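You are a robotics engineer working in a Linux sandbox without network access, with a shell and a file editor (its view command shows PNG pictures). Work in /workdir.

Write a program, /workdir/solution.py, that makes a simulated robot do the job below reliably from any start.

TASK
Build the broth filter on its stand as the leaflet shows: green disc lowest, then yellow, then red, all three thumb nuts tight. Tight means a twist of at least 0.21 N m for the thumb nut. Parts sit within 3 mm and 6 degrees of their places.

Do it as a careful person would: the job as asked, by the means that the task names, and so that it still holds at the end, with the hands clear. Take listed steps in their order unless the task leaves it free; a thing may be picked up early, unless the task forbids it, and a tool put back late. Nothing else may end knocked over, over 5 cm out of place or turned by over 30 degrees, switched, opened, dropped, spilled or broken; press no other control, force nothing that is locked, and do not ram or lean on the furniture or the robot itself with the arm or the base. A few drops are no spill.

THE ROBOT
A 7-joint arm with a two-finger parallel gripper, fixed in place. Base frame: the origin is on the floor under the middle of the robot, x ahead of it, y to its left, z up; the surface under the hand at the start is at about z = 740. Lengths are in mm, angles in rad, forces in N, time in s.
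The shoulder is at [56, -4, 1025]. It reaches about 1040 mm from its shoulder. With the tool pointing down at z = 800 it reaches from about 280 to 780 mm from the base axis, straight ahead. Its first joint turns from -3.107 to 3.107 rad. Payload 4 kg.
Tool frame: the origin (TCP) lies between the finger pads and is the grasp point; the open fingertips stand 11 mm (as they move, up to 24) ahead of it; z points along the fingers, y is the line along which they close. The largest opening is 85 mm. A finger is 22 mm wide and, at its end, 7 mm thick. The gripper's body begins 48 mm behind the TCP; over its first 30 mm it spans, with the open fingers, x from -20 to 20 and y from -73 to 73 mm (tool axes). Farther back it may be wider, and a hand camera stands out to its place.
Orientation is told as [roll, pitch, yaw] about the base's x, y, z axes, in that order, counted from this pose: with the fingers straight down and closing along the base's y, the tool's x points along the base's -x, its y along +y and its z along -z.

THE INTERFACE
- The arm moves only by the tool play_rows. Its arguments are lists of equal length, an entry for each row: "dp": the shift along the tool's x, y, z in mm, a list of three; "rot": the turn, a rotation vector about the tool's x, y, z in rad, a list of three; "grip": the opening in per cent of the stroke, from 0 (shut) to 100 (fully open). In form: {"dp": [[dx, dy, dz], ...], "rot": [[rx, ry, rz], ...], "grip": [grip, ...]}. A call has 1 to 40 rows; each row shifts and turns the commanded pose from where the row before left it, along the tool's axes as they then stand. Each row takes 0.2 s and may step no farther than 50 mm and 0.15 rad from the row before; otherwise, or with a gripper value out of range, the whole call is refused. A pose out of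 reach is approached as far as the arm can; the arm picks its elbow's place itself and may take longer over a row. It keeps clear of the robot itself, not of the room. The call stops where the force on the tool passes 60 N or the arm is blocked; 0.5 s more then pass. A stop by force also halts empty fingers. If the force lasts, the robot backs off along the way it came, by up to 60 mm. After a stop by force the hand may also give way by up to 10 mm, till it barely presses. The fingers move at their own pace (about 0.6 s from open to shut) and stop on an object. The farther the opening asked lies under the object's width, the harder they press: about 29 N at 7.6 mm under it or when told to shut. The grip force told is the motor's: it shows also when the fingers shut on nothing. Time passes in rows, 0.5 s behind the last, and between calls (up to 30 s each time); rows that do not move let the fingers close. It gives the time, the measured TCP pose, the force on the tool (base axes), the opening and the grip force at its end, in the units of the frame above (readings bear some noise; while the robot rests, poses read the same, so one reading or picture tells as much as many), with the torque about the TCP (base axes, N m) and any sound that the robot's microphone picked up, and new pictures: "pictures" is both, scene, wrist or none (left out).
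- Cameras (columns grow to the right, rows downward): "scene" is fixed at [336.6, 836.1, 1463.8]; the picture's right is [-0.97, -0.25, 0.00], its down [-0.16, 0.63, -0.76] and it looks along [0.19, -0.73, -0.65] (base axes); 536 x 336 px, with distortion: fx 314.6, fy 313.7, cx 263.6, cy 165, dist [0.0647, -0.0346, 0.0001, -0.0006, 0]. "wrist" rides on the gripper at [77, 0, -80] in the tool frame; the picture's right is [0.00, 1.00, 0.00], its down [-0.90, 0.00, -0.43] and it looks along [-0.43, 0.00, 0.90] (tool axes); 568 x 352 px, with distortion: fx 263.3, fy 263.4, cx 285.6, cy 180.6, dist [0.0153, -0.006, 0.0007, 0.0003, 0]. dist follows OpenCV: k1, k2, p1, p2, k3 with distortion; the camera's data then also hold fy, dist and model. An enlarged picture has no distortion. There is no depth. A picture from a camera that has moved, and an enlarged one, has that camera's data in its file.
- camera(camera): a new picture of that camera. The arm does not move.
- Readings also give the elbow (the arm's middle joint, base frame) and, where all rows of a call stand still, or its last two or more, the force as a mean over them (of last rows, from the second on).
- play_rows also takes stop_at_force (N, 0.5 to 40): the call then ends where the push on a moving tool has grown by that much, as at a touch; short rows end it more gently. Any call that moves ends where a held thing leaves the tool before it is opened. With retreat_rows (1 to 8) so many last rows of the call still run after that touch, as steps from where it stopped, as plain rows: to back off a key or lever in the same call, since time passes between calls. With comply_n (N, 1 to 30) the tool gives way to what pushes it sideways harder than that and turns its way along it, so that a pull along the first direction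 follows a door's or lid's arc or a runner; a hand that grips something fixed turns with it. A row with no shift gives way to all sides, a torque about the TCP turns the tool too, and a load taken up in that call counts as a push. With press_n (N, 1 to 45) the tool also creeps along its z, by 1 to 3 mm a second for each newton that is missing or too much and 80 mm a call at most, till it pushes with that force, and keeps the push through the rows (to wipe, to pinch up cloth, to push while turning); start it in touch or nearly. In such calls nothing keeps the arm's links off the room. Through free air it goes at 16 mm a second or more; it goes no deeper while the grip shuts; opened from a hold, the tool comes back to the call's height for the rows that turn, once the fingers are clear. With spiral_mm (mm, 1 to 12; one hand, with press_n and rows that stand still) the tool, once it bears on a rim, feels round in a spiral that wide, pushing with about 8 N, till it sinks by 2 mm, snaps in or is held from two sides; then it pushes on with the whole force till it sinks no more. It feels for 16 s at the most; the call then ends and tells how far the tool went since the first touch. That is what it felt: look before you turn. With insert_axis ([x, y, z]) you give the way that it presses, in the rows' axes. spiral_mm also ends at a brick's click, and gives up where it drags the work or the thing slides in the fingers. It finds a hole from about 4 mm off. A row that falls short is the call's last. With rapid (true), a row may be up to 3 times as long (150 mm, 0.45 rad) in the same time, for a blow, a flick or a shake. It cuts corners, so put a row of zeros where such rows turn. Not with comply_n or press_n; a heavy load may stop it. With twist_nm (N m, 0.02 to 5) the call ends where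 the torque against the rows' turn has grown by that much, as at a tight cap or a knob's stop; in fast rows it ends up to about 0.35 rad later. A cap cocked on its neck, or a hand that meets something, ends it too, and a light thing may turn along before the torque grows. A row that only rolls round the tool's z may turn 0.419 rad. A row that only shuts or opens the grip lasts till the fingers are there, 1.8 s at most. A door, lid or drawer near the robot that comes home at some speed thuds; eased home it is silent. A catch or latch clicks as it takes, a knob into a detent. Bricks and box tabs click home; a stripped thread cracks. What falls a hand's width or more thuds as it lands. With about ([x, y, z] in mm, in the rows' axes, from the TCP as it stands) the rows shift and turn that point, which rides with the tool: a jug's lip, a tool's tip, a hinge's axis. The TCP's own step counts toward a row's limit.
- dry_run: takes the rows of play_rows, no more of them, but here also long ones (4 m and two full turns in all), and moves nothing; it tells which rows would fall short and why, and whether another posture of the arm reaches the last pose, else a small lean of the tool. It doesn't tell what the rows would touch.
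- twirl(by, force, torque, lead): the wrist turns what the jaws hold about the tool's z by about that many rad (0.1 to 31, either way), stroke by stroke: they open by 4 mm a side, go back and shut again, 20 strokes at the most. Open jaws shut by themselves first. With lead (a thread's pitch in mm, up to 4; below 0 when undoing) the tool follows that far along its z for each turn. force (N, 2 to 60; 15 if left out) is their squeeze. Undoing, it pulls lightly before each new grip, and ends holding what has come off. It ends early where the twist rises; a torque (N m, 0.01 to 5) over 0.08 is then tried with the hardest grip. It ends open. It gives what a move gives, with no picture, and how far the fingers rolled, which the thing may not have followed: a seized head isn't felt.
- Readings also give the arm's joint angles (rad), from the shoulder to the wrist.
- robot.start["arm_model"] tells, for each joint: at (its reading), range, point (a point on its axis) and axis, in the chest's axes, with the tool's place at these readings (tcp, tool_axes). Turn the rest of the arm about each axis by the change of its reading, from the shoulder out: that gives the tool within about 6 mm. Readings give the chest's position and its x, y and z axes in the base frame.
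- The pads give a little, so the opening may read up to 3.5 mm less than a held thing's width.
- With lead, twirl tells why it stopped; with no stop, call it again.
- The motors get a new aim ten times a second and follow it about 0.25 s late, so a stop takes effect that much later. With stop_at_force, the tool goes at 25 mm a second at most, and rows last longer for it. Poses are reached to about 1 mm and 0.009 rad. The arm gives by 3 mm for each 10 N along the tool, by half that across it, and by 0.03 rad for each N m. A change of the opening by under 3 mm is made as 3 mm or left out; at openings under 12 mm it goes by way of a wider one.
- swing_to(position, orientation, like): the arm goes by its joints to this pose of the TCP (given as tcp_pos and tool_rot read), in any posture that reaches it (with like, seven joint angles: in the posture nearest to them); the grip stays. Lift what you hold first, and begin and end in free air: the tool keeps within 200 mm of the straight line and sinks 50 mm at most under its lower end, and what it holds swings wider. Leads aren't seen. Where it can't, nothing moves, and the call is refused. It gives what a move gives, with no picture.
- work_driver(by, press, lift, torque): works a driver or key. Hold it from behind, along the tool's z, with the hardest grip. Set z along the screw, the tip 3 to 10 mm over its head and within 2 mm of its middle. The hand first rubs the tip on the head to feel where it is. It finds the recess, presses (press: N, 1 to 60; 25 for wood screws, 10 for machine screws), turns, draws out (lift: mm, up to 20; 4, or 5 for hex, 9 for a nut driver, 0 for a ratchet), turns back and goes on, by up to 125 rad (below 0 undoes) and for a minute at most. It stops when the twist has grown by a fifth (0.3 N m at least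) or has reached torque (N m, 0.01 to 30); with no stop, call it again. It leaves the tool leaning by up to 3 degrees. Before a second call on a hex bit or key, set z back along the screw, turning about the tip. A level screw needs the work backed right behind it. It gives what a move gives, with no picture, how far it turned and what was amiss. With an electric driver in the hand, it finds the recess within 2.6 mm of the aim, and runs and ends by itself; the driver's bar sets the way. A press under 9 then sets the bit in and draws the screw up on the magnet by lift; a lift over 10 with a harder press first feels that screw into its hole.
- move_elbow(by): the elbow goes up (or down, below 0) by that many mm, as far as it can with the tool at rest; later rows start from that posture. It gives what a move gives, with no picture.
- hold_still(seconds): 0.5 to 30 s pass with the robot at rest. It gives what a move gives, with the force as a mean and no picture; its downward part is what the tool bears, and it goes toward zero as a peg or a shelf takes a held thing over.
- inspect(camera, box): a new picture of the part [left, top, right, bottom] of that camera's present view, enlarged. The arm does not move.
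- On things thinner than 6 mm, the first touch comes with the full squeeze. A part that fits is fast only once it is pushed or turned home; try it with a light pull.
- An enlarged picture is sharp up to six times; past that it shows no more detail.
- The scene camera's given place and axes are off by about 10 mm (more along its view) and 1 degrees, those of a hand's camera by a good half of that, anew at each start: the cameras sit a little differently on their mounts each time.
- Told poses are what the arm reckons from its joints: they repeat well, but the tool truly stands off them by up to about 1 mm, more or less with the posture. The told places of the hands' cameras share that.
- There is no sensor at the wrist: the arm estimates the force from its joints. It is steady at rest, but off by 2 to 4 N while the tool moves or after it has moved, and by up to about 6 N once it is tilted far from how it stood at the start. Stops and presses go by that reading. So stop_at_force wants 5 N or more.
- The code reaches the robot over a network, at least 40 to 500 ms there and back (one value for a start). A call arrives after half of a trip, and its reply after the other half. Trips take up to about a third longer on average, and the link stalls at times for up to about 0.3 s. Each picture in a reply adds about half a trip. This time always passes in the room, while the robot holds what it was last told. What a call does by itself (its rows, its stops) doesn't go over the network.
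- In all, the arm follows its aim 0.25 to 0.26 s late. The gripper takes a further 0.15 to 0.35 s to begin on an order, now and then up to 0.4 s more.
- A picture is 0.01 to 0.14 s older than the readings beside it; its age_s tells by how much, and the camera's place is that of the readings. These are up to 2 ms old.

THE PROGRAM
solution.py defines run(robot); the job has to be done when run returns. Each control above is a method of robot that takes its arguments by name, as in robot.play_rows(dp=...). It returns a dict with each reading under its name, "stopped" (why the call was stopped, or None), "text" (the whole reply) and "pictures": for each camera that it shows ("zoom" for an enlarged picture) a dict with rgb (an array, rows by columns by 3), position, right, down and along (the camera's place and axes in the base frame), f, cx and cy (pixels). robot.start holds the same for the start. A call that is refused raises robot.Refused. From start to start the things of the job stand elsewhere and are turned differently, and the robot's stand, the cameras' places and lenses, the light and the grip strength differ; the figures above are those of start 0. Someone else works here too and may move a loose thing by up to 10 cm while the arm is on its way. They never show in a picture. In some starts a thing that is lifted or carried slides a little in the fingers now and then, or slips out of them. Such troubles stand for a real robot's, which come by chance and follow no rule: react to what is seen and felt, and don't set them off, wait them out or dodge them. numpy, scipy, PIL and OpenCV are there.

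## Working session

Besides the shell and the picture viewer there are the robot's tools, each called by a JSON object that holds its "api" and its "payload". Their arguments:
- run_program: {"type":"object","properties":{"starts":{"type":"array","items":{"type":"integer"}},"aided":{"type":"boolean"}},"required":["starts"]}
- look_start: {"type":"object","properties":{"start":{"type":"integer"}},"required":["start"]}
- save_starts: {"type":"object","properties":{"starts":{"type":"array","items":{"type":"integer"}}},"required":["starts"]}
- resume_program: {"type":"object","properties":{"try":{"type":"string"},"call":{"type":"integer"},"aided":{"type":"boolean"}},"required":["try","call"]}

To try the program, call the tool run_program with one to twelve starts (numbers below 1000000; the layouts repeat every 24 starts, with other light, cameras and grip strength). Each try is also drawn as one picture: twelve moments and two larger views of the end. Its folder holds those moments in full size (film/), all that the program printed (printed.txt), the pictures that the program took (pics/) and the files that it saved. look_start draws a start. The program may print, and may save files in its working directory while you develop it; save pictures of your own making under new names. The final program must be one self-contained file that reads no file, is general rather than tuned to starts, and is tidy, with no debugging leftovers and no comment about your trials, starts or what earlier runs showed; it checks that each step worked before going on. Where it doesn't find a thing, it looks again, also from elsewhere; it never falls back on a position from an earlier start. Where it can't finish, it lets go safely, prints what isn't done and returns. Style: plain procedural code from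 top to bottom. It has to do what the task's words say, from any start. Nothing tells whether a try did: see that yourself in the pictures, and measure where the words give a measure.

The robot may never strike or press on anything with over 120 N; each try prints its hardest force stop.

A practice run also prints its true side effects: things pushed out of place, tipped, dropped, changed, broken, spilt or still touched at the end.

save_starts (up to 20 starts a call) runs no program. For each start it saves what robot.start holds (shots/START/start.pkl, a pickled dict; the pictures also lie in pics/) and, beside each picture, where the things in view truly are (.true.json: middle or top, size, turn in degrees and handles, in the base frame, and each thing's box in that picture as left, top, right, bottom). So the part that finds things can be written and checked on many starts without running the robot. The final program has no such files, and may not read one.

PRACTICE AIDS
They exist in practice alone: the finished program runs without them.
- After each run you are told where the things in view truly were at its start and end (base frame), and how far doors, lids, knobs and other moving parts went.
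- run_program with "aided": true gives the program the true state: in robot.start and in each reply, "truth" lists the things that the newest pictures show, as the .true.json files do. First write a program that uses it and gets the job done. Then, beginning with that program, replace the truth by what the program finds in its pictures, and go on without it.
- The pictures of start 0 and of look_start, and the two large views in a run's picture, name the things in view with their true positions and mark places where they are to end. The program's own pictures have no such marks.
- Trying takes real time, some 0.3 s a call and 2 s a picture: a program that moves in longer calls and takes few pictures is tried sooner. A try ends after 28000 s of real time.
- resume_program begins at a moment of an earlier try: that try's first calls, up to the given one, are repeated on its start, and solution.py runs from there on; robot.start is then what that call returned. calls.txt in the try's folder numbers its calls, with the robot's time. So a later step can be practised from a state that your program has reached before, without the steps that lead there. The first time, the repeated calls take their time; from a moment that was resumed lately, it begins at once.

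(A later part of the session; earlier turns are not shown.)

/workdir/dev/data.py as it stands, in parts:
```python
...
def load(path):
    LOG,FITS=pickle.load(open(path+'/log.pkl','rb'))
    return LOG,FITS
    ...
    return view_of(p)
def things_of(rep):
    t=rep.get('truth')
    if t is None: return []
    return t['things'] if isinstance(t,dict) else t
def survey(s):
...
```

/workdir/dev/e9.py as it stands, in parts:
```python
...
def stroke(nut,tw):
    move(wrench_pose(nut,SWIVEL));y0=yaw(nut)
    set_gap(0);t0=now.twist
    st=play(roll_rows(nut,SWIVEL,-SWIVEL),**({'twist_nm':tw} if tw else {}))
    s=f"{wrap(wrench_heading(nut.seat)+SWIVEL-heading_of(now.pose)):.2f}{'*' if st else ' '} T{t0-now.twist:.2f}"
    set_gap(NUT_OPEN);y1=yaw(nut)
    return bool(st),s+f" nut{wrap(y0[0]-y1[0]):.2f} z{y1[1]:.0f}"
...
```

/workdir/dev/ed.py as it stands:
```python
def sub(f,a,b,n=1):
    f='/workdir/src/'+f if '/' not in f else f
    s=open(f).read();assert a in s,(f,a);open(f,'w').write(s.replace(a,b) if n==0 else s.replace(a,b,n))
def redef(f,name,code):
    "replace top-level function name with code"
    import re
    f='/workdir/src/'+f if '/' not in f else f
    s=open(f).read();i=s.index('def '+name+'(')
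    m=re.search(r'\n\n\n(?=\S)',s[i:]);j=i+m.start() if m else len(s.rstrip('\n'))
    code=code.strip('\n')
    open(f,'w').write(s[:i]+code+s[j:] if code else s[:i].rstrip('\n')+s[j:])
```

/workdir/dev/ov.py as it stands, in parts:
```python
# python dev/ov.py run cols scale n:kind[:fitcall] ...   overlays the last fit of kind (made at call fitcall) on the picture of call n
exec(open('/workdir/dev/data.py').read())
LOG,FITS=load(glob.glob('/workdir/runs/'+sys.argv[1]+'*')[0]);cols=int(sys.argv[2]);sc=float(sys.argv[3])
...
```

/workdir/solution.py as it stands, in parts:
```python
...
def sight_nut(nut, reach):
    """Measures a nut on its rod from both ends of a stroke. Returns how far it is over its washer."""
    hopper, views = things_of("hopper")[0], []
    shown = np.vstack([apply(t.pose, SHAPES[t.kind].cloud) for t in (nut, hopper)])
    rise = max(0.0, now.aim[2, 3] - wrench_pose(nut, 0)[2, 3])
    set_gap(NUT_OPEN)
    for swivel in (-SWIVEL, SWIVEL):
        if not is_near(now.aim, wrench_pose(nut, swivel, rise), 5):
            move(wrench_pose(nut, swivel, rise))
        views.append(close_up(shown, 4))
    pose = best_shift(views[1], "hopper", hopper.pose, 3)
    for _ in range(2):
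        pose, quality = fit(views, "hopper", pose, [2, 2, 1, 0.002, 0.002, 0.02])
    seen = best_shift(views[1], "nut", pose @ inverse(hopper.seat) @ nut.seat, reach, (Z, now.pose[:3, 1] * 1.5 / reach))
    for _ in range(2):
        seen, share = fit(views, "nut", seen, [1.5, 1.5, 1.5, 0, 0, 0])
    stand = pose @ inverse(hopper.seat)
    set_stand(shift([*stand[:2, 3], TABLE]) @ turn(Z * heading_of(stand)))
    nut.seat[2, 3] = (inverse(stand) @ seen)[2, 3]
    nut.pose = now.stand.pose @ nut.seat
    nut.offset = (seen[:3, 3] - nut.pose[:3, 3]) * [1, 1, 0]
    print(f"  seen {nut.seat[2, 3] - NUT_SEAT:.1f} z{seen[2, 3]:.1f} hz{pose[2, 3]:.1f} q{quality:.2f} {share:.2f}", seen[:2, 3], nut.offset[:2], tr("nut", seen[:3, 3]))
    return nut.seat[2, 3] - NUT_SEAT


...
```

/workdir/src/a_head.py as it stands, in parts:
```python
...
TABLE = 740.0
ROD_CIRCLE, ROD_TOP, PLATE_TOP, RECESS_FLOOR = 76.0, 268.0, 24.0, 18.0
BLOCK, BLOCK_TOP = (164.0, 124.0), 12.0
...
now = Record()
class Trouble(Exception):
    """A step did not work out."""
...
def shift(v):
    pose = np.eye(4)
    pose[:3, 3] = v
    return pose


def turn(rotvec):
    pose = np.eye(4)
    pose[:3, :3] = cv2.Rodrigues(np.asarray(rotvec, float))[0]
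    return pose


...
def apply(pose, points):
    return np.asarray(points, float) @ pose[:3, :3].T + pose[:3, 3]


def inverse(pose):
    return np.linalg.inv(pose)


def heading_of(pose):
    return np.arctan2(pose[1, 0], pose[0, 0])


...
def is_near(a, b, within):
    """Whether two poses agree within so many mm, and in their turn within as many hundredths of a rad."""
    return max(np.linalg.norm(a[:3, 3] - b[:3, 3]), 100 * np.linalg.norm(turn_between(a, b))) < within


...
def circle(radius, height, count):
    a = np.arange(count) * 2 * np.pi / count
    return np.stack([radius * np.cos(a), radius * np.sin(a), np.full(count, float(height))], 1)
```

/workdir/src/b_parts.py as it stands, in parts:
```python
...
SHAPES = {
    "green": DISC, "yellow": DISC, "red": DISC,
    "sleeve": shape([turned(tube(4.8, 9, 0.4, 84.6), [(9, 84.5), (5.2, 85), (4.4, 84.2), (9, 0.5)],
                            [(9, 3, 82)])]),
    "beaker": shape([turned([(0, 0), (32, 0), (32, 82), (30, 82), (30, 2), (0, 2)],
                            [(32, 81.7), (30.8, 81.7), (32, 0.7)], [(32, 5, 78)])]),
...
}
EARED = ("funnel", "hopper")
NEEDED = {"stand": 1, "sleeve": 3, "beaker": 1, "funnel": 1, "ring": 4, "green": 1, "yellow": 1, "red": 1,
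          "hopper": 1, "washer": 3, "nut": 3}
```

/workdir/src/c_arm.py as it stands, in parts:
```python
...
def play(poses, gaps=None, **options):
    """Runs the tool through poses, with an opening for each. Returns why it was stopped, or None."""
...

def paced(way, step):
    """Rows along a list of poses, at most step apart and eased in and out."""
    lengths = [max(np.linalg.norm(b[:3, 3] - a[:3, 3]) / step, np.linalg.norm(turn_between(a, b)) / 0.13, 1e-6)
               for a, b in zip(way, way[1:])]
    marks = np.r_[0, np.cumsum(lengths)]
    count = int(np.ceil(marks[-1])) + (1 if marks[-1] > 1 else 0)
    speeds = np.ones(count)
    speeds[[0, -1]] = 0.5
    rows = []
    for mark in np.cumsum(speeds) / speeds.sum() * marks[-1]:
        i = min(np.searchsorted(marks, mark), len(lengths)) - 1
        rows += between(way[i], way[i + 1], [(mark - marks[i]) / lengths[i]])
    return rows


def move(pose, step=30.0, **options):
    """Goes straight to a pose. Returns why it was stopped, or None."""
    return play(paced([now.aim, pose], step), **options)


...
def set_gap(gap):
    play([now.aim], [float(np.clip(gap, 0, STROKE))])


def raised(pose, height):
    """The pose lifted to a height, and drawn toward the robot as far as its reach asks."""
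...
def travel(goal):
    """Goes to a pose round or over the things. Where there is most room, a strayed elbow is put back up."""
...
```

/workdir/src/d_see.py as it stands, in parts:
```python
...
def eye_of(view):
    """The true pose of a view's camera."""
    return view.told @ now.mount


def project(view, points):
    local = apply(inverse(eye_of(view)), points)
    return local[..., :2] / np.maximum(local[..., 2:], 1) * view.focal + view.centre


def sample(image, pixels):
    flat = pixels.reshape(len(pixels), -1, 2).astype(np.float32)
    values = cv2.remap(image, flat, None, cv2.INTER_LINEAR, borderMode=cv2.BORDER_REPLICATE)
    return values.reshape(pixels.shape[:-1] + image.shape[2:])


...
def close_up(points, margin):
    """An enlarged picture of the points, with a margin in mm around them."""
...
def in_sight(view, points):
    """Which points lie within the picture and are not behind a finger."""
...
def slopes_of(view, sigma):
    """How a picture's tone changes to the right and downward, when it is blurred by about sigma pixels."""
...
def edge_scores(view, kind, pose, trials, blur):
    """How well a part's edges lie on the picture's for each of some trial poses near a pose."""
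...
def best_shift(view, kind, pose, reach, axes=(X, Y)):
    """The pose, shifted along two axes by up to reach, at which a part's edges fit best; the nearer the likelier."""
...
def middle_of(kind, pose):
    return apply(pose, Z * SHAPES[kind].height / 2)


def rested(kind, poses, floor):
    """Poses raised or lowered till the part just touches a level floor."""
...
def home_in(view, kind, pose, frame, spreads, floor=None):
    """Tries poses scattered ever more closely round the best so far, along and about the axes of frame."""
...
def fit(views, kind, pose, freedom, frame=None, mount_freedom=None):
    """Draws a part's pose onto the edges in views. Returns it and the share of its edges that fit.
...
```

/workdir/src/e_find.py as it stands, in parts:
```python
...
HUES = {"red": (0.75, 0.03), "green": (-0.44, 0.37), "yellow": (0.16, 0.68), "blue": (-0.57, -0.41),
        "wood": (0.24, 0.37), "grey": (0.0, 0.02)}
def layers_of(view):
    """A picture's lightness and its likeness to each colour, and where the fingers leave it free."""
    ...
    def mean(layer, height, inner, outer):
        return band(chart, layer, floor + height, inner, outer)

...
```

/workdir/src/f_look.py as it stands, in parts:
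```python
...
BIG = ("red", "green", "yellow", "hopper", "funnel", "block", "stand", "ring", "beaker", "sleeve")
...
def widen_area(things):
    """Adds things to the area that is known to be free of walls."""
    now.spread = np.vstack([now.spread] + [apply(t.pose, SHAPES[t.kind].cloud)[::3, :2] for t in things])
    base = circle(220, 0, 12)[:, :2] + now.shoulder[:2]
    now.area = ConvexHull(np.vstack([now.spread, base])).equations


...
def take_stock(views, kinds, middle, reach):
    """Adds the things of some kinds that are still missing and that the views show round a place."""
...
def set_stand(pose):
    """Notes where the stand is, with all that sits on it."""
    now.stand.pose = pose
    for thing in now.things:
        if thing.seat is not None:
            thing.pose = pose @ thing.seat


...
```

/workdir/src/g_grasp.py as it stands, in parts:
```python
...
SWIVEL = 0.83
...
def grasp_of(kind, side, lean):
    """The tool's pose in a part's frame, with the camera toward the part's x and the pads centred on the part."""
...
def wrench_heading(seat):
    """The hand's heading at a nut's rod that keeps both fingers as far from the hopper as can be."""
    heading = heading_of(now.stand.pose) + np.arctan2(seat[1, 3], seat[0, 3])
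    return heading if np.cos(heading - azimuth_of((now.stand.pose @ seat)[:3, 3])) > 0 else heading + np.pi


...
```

```bash
cd /workdir; grep -c heard runs/032_start0/detail.txt; grep heard runs/03[12]_start0/detail.txt | cut -c1-200
cat > src/i_nuts.py <<'E'


# ---------------------------------------------------------------- the thumb nuts

LEAD = 1.35 / (2 * np.pi)
NUT_SEAT = PLATE_TOP + 231.0
NUT_OPEN = 35.0
TWIST = 0.3


def wrench_pose(nut, swivel, rise=0.0):
    """The tool's pose at a nut on its rod, at a height that serves all along the thread."""
    place = apply(now.stand.pose, [*nut.seat[:2, 3], NUT_SEAT + 1.0 + rise]) + nut.offset
    return shift(place) @ turn(Z * (wrench_heading(nut.seat) + swivel)) @ grasp_of("nut", 1, 0)


def roll_rows(nut, start, end):
    return [wrench_pose(nut, swivel) for swivel in np.linspace(start, end, int(abs(end - start) / 0.23) + 2)[1:]]


def sight_nut(nut, reach):
    """Measures a nut on its rod from both ends of a stroke. Returns how far it is over its washer."""
    hopper, views = things_of("hopper")[0], []
    shown = np.vstack([apply(t.pose, SHAPES[t.kind].cloud) for t in (nut, hopper)])
    rise = max(0.0, now.aim[2, 3] - wrench_pose(nut, 0)[2, 3])
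    if now.opening != NUT_OPEN:
        set_gap(NUT_OPEN)
    for swivel in (-SWIVEL, SWIVEL):
        if not is_near(now.aim, wrench_pose(nut, swivel, rise), 6):
            move(wrench_pose(nut, swivel, rise), turning=0.2)
        views.append(close_up(shown, 5))
    pose = best_shift(views[1], "hopper", hopper.pose, 5)
    for _ in range(2):
        pose, quality = fit(views, "hopper", pose, [2, 2, 1, 0.002, 0.002, 0.02])
    if quality < 0.2:
        raise Trouble("the stand is not where it was")
    stand = pose @ inverse(hopper.seat)
    set_stand(shift([*stand[:2, 3], TABLE]) @ turn(Z * heading_of(stand)))
    seen = best_shift(views[1], "nut", stand @ nut.seat, reach, (Z, now.pose[:3, 1] * 1.5 / reach))
    for _ in range(2):
        seen, quality = fit(views, "nut", seen, [1.5, 1.5, 1.5, 0, 0, 0])
    if quality < 0.22:
        raise Trouble("the nut is not on its rod")
    nut.seat[2, 3] = (inverse(stand) @ seen)[2, 3]
    nut.pose = now.stand.pose @ nut.seat
    nut.offset = (seen[:3, 3] - nut.pose[:3, 3]) * [1, 1, 0]
    return nut.seat[2, 3] - NUT_SEAT


def check_nut(stopped=None):
    if stopped or not 24 < now.gap < 31:
        raise Trouble("the fingers lost the nut on its rod")


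def turn_on(nut, strokes):
    """Turns a nut on by some strokes, which are short so that the fingers clear the hopper. Ends holding it."""
    forth, back = roll_rows(nut, SWIVEL, -SWIVEL), roll_rows(nut, -SWIVEL, SWIVEL)
    move(back[-1])
    for done in range(0, strokes, 2):
        count, skip = min(2, strokes - done), 0 if done else 1 + len(back)
        poses = ([forth[-1]] + back + [back[-1]] + forth) * count
        gaps = ([NUT_OPEN] * (1 + len(back)) + [0.0] * (1 + len(forth))) * count
        check_nut(play(poses[skip:], gaps[skip:]))


def run_down(nut):
    """Turns a nut down its thread till it meets its washer, but no farther: one nut alone would tilt the hopper."""
    for _ in range(6):
        strokes = min(16, round((sight_nut(nut, 3) - 0.2) / (2 * SWIVEL * LEAD)))
        if strokes > 0:
            turn_on(nut, strokes)
            nut.seat[2, 3] -= strokes * 2 * SWIVEL * LEAD
            nut.pose = now.stand.pose @ nut.seat
        if strokes < 5:
            return
    raise Trouble("a nut does not go down its thread")


def start_nut(seat):
    """Gives the held nut its first turn on the rod, and leaves it there."""
    nut, rod = now.held, now.stand.pose @ seat
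    play([rod @ shift(-Z * LEAD * angle) @ turn(-Z * angle) @ inverse(rod) @ now.aim
          for angle in np.linspace(0, 2 * SWIVEL, 15)[1:]])
    nut.seat, nut.offset = shift([*seat[:2, 3], ROD_TOP - 6]), np.zeros(3)
    now.held, nut.pose = None, now.stand.pose @ nut.seat
    return nut


def leave_nut():
    set_gap(NUT_OPEN)
    move(raised(now.aim, TABLE + NUT_SEAT + 55))


def holds_twist(nut):
    """Takes a nut anew and tries to turn it on. Tells whether it withstood the twist."""
    back = roll_rows(nut, -SWIVEL, SWIVEL)
    check_nut(play([now.aim] + back + [back[-1]], [NUT_OPEN] * (1 + len(back)) + [0.0]))
    stopped = play(roll_rows(nut, SWIVEL, -SWIVEL), twist_nm=TWIST)
    check_nut()
    return bool(stopped)


def tighten():
    """Draws the nuts down in turn, till all three withstand the twist one after the other."""
    nuts, in_a_row = [nut for nut in things_of("nut") if nut.seat is not None], 0
    for visit in range(24):
        nut = nuts[visit % 3]
        travel(wrench_pose(nut, -SWIVEL, 22))
        sight_nut(nut, 2.5)
        turn_on(nut, 2 if visit < 3 else 1)
        in_a_row = in_a_row + 1 if holds_twist(nut) else 0
        leave_nut()
        if in_a_row == 3:
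            return
    raise Trouble("the nuts did not get tight")
E
python - <<'E'
import sys;sys.path.insert(0,'/workdir/dev')
from ed import *
sub('c_arm.py','def paced(way, step):','def paced(way, step, turning=0.13):')
sub('c_arm.py','/ 0.13, 1e-6)','/ turning, 1e-6)')
sub('c_arm.py','def move(pose, step=30.0, **options):','def move(pose, step=30.0, **options):')
sub('i_nuts.py','move(wrench_pose(nut, swivel, rise), turning=0.2)','move(wrench_pose(nut, swivel, rise))')
sub('c_arm.py','def paced(way, step, turning=0.13):','def paced(way, step):')
sub('c_arm.py','/ turning, 1e-6)','/ 0.13, 1e-6)')
E
cat >> src/e_find.py <<'E'


# ---------------------------------------------------------------- finding things that lie anyhow

SYMMETRIC = ("green", "yellow", "red", "ring", "washer", "sleeve")
TILTS = {"sleeve": (0, 90), "beaker": (0, 90, 180), "hopper": (0, 25, 100, 180), "funnel": (0, 25, 155, 180),
         "nut": (0, 30, 60, 90, 120, 150, 180)}


def size_of(kind):
    return np.hypot(SHAPES[kind].radius, SHAPES[kind].height / 2)


def flipped(kind, pose):
    """The pose of a part that lies in the same place the other way up."""
    return pose @ shift(Z * SHAPES[kind].height) @ turn(X * np.pi)


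def point_under(view, pixel, height):
    eye = eye_of(view)
    ray = eye[:3, :3] @ np.r_[(pixel - view.centre) / view.focal, 1]
    return eye[:3, 3] + ray * (height - eye[2, 3]) / min(ray[2], -0.05)


def floors_at(point):
    """The heights of the level tops that a thing may rest on round a point."""
    floors = [TABLE]
    for thing in now.things:
        local = apply(inverse(thing.pose), point)
        if thing.kind in ("block", "stand"):
            top, half = (BLOCK_TOP, np.array(BLOCK) / 2) if thing.kind == "block" else (PLATE_TOP, np.array([80, 90]))
            outside = (np.abs(local[:2] - [15 * (thing.kind == "stand"), 0]) - half).max()
            floors = floors * int(outside > -20) + [TABLE + top] * int(outside < 10)
    return floors


def strangers(view, kind):
    """Pixels where a photo shows something of about a part's size that no known thing accounts for."""
    free = layers_of(view)[1]
    for thing in now.things:
        for body in SHAPES[thing.kind].bodies:
            rims = np.vstack([body.at + circle(radius + 2, height, 16) for radius, height in body.outline])
            pixels = np.clip(project(view, apply(thing.pose, rims)), -4000, 4000).astype(np.int32)
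            cv2.fillConvexPoly(free, cv2.convexHull(pixels), 0)
    du, dv = slopes_of(view, 1)
    strength = (du ** 2 + dv ** 2).sum(-1)
    weight = cv2.erode(free, np.ones((3, 3))) / (strength + max(0.01, 12 * np.median(strength)))
    middle = point_under(view, view.centre, TABLE)
    sigma = 0.5 * size_of(kind) * view.focal[0] / np.linalg.norm(middle - eye_of(view)[:3, 3])
    uu, uv, vv = (cv2.GaussianBlur((a * b).sum(-1) * weight, (0, 0), sigma) for a, b in ((du, du), (du, dv), (dv, dv)))
    corner = (uu + vv) / 2 - np.hypot((uu - vv) / 2, uv)
    peaks = (corner >= cv2.dilate(corner, np.ones((2 * int(1.5 * sigma) + 1,) * 2))) & (corner > 0.02)
    return [np.array(at[::-1], float) for at in sorted(zip(*np.nonzero(peaks)), key=lambda at: -corner[at])]


def has_its_colour(view, kind, pose, table):
    """Whether a picture shows a part's colour where it would lie; table is the tone of the bare table."""
    radius, low, high = {"washer": (8, 2, 6), "nut": (10, 7, 14), "ring": (39, 4, 14), "hopper": (35, 10, 40),
                         "funnel": (33, 5, 20), "beaker": (25, 20, 70), "sleeve": (6, 10, 75)}.get(kind, (34, 6, 20))
    points = apply(pose, np.vstack([circle(radius, height, 24) for height in (low, high)]))
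    points = points[in_sight(view, points)]
    if len(points) < 12:
        return False
    tone = np.median(sample(np.log(view.rgb.astype(np.float32) + 6), project(view, points)), axis=0) - table
    hue = tone[:2] - tone[1:]
    nearest = min(HUES, key=lambda name: np.linalg.norm(hue - HUES[name]))
    if kind in ("green", "yellow", "red", "hopper"):
        return nearest == {"hopper": "blue"}.get(kind, kind)
    low, high = {"washer": (-0.25, 9), "funnel": (-0.25, 9), "nut": (-9, -0.15), "ring": (-9, -0.3)}.get(kind, (-9, 9))
    return nearest in ("grey", "wood") and low < tone.mean() < high


def match(view, kind, point, reach):
    """The attitude and place at which a part fits a picture best round a point, and how well its edges fit."""
    size, guesses = size_of(kind), []
    ticks = np.linspace(-reach, reach, 11)
    shifts = np.array([shift([x, y, 0]) for x in ticks for y in ticks])
    for floor in floors_at(point):
        place = point_under(view, project(view, point), floor + min(SHAPES[kind].radius, SHAPES[kind].height / 2))
        for tilt in np.radians(TILTS.get(kind, (0, 30, 60, 90))):
            count = max(1, round((16 if size > 30 else 12) * np.sin(tilt)))
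            for heading in np.arange(count) * 2 * np.pi / count:
                for spin in np.radians(range(0, 120, 60 if count > 1 else 12) if kind in EARED else [0]):
                    pose = turn(Z * heading) @ turn(Y * tilt) @ turn(Z * spin)
                    pose = rested(kind, shift(place - middle_of(kind, pose)) @ pose, floor)
                    scores = edge_scores(view, kind, pose, shifts @ pose, max(0.13 * reach, 0.09 * size))
                    guesses.append((scores.max(), count == 1, shifts[scores.argmax()] @ pose, floor))
    guesses.sort(key=lambda guess: -guess[0])
    best = (-1, None)
    for _, level, pose, floor in guesses[:5] + [guess for guess in guesses[5:] if guess[1]][:3]:
        spreads = [0.17 * size] * 2 + [0] + [0 if level else 0.16] * 2 + [0.16 * (kind in EARED or not level)]
        pose, score = home_in(view, kind, pose, np.eye(4), spreads, floor)
        best = max(best, (score + 0.04 * level, pose), key=lambda one: one[0])
    return flipped(kind, best[1]) if kind in SYMMETRIC and best[1][2, 2] < 0 else best[1], best[0]
E
python - <<'E'
import sys;sys.path.insert(0,'/workdir/dev')
from ed import *
sub('g_grasp.py','EARED = ("funnel", "hopper")\n','')
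sub('b_parts.py','NEEDED =','EARED = ("funnel", "hopper")\nNEEDED =')
E
cat > dev/t_hunt.py <<'E'
exec(open('/workdir/dev/data.py').read())
import time
M=pickle.load(open('/workdir/dev/mounts.pkl','rb'))
ims=[]
for s in map(int,sys.argv[1:]):
    v,z,T,st=survey(s);now.mount=M[s];now.things=[];now.doubt=1.5;now.spread=np.zeros((0,2))
    take_stock(v,BIG,now.shoulder+X*250,800);widen_area(now.things)
    blk=things_of('block')[0];t0=time.time();seen=[]
    for w in v:
        table=np.median(np.log(w.rgb[::4,::4].astype('f4')+6).reshape(-1,3),0)
        for px in strangers(w,'washer'):
            p=point_under(w,px,TABLE+8)
            if (p[:2]@now.area[:,:2].T+now.area[:,2]).max()>170 or np.linalg.norm(p[:2])<260 or any(np.linalg.norm(p-q)<12 for q in seen): continue
            seen.append(p)
    print(s,len(seen),'cands',[round(min(np.linalg.norm(p[:2]-t['centre'][:2]) for p in seen)) for t in T if t['name'] in('thick washer','thumb nut')],round(time.time()-t0,1))
    w=min(v,key=lambda w:np.linalg.norm(project(w,blk.pose[:3,3])-w.centre));im=np.ascontiguousarray(w.rgb[...,::-1])
    for p in seen: cv2.circle(im,tuple(project(w,p).astype(int).tolist()),9,(0,0,255),1)
    ims.append(im)
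while len(ims)%3: ims.append(ims[0]*0)
cv2.imwrite('/tmp/m.png',np.vstack([np.hstack(ims[i:i+3]) for i in range(0,len(ims),3)]))
E
python dev/t_hunt.py 0 3 6 11 14 22
```

```text
0Traceback (most recent call last):
  File "/workdir/dev/t_hunt.py", line 7, in <module>
    take_stock(v,BIG,now.shoulder+X*250,800);widen_area(now.things)
    ~~~~~~~~~~^^^^^^^^^^^^^^^^^^^^^^^^^^^^^^
  File "src", line 1103, in take_stock
  File "<string>", line 15, in things_of
AttributeError: 'str' object has no attribute 'get'
```

View /tmp/m.png

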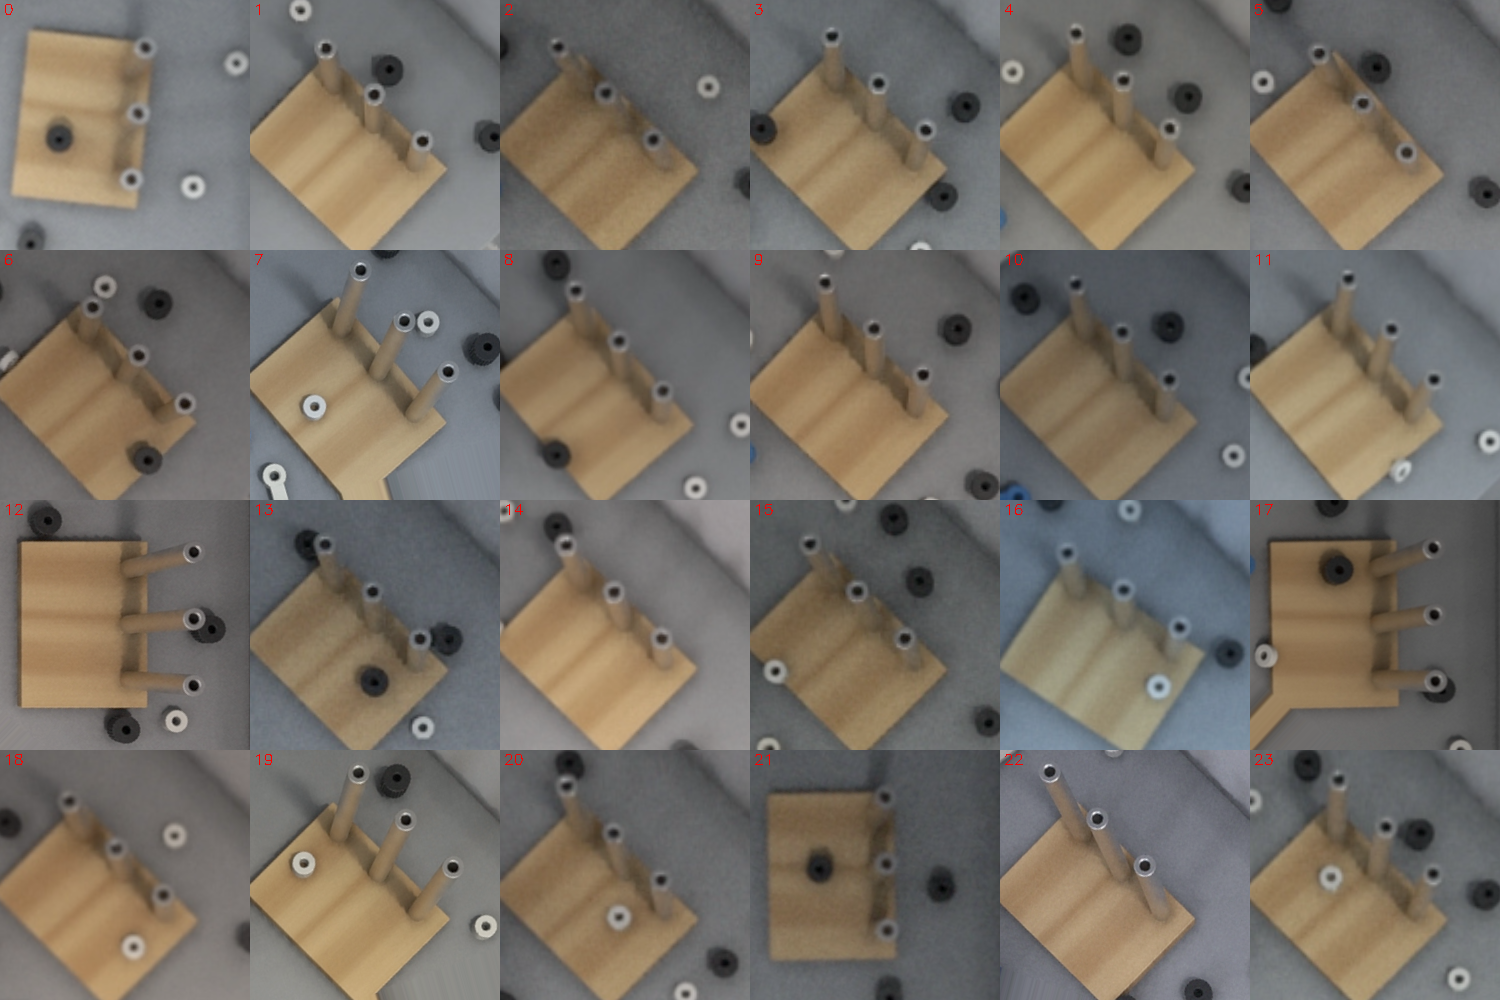

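```bash
cd /workdir && sed -i 's/things_of(rep)/truth_of(rep)/g' dev/data.py && python dev/t_hunt.py 0 3 6 11 14 22 && echo done
```

```text
0 426 cands [3, 3, 2, 3, 3] 0.5
3 475 cands [2, 2] 0.5
6 600 cands [2, 4] 0.7
11 452 cands [4, 12] 0.5
14 478 cands [1, 11, 7] 0.6
22 676 cands [1, 3, 3] 0.8
done
```

View /tmp/m.png

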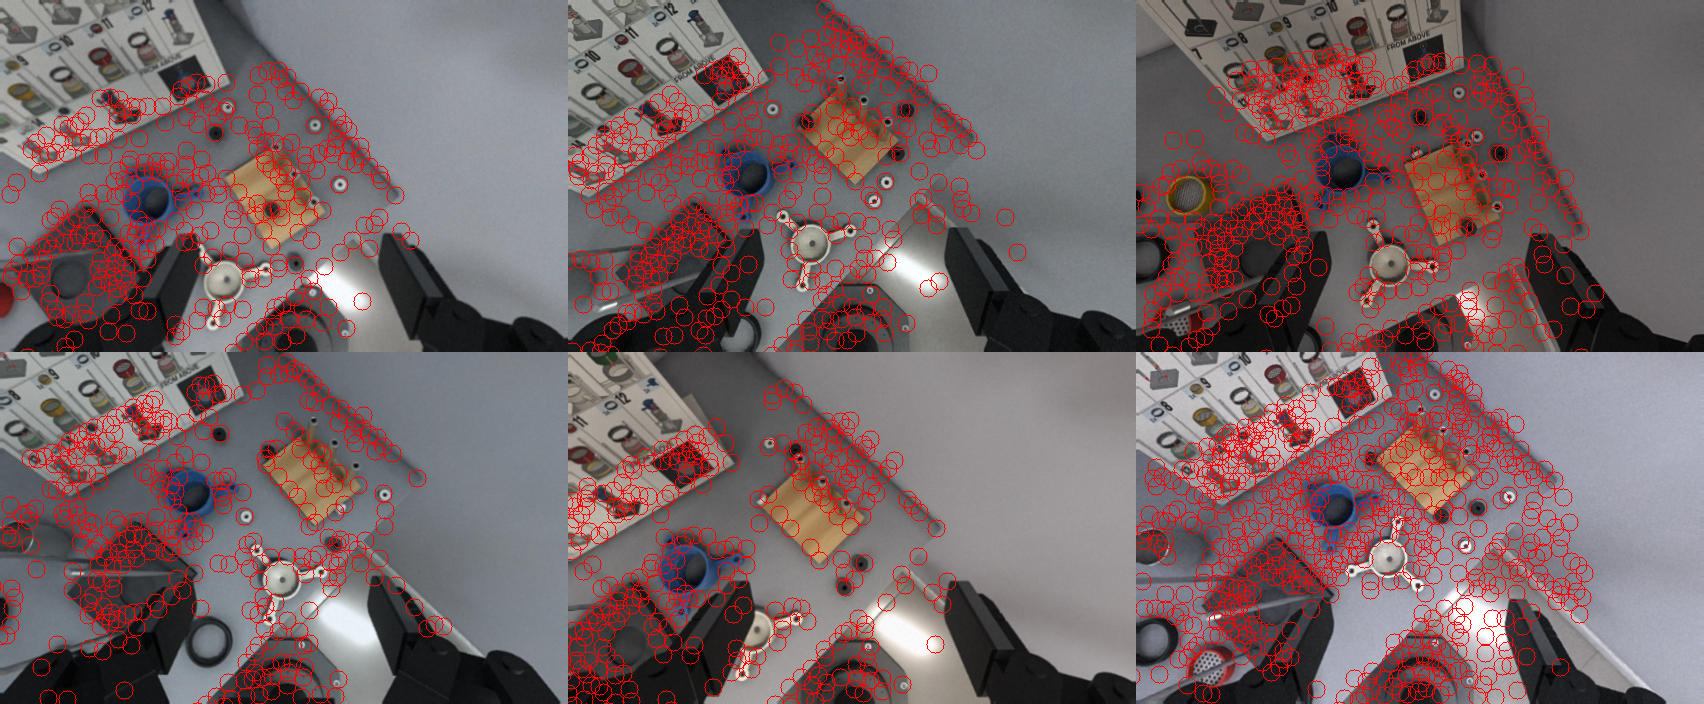

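```bash
cd /workdir && python - <<'E'
import sys;sys.path.insert(0,'/workdir/dev')
from ed import *
sub('e_find.py','''    peaks = (corner >= cv2.dilate(corner, np.ones((2 * int(1.5 * sigma) + 1,) * 2))) & (corner > 0.02)
    return [np.array(at[::-1], float) for at in sorted(zip(*np.nonzero(peaks)), key=lambda at: -corner[at])]''','''    peaks = (corner >= cv2.dilate(corner, np.ones((2 * int(1.5 * sigma) + 1,) * 2))) & (corner > 0.02)
    return [(corner[at], np.array(at[::-1], float)) for at in zip(*np.nonzero(peaks))]''')
sub('e_find.py','max(0.01, 12 * np.median(strength))','max(0.04, 40 * np.median(strength))')
E
cat > dev/t_hunt.py <<'E'
exec(open('/workdir/dev/data.py').read())
import time,os
M=pickle.load(open('/workdir/dev/mounts.pkl','rb'))
C=pickle.load(open('/tmp/stock.pkl','rb')) if os.path.exists('/tmp/stock.pkl') else {}
ims=[]
for s in map(int,sys.argv[1:]):
    v,z,T,st=survey(s);now.mount=M[s];now.things=[];now.doubt=1.5;now.spread=np.zeros((0,2))
    if s in C: now.things=C[s]
    else: take_stock(v,BIG,now.shoulder+X*250,800);C[s]=now.things;pickle.dump(C,open('/tmp/stock.pkl','wb'))
    widen_area(now.things)
    blk=things_of('block')[0];t0=time.time();seen=[]
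    w=min(v,key=lambda w:np.linalg.norm(project(w,blk.pose[:3,3])-w.centre));im=np.ascontiguousarray(w.rgb[...,::-1])
    for c,px in sorted(strangers(w,'washer'),key=lambda a:-a[0]):
        p=point_under(w,px,TABLE+8);o=(p[:2]@now.area[:,:2].T+now.area[:,2]).max()
        if o>170 or np.linalg.norm(p[:2])<260: continue
        seen.append((c,p,o,px))
    out=[]
    for t in T:
        if t['name'] in('thick washer','thumb nut'):
            i=np.argmin([np.linalg.norm(p[:2]-t['centre'][:2]) for c,p,o,px in seen]);out.append((int(i),round(float(seen[i][0]),2),round(np.linalg.norm(seen[i][1][:2]-t['centre'][:2])),round(seen[i][2])))
    print(s,len(seen),out)
    for i,(c,p,o,px) in enumerate(seen[:30]): cv2.circle(im,tuple(px.astype(int).tolist()),9,(0,0,255) if c>.06 else (0,255,255),1)
    ims.append(im)
while len(ims)%3: ims.append(ims[0]*0)
cv2.imwrite('/tmp/m.png',np.vstack([np.hstack(ims[i:i+3]) for i in range(0,len(ims),3)]))
E
python dev/t_hunt.py 0 3 6 11 14 22 && echo done
```

```text
0 83 [(7, 0.34, 3, 95), (2, 0.36, 3, 64), (5, 0.34, 2, 103), (0, 0.37, 3, -71), (1, 0.37, 3, -75)]
3 93 [(1, 0.38, 2, -77), (2, 0.36, 1, 27)]
6 112 [(3, 0.35, 3, 101), (2, 0.36, 3, 29)]
11 100 [(5, 0.35, 3, -143), (25, 0.27, 10, -36)]
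14 82 [(63, 0.04, 89, -274), (5, 0.33, 2, 74), (13, 0.28, 9, -24)]
22 111 [(1, 0.37, 1, -46), (0, 0.37, 3, 56), (5, 0.34, 3, 76)]
done
```

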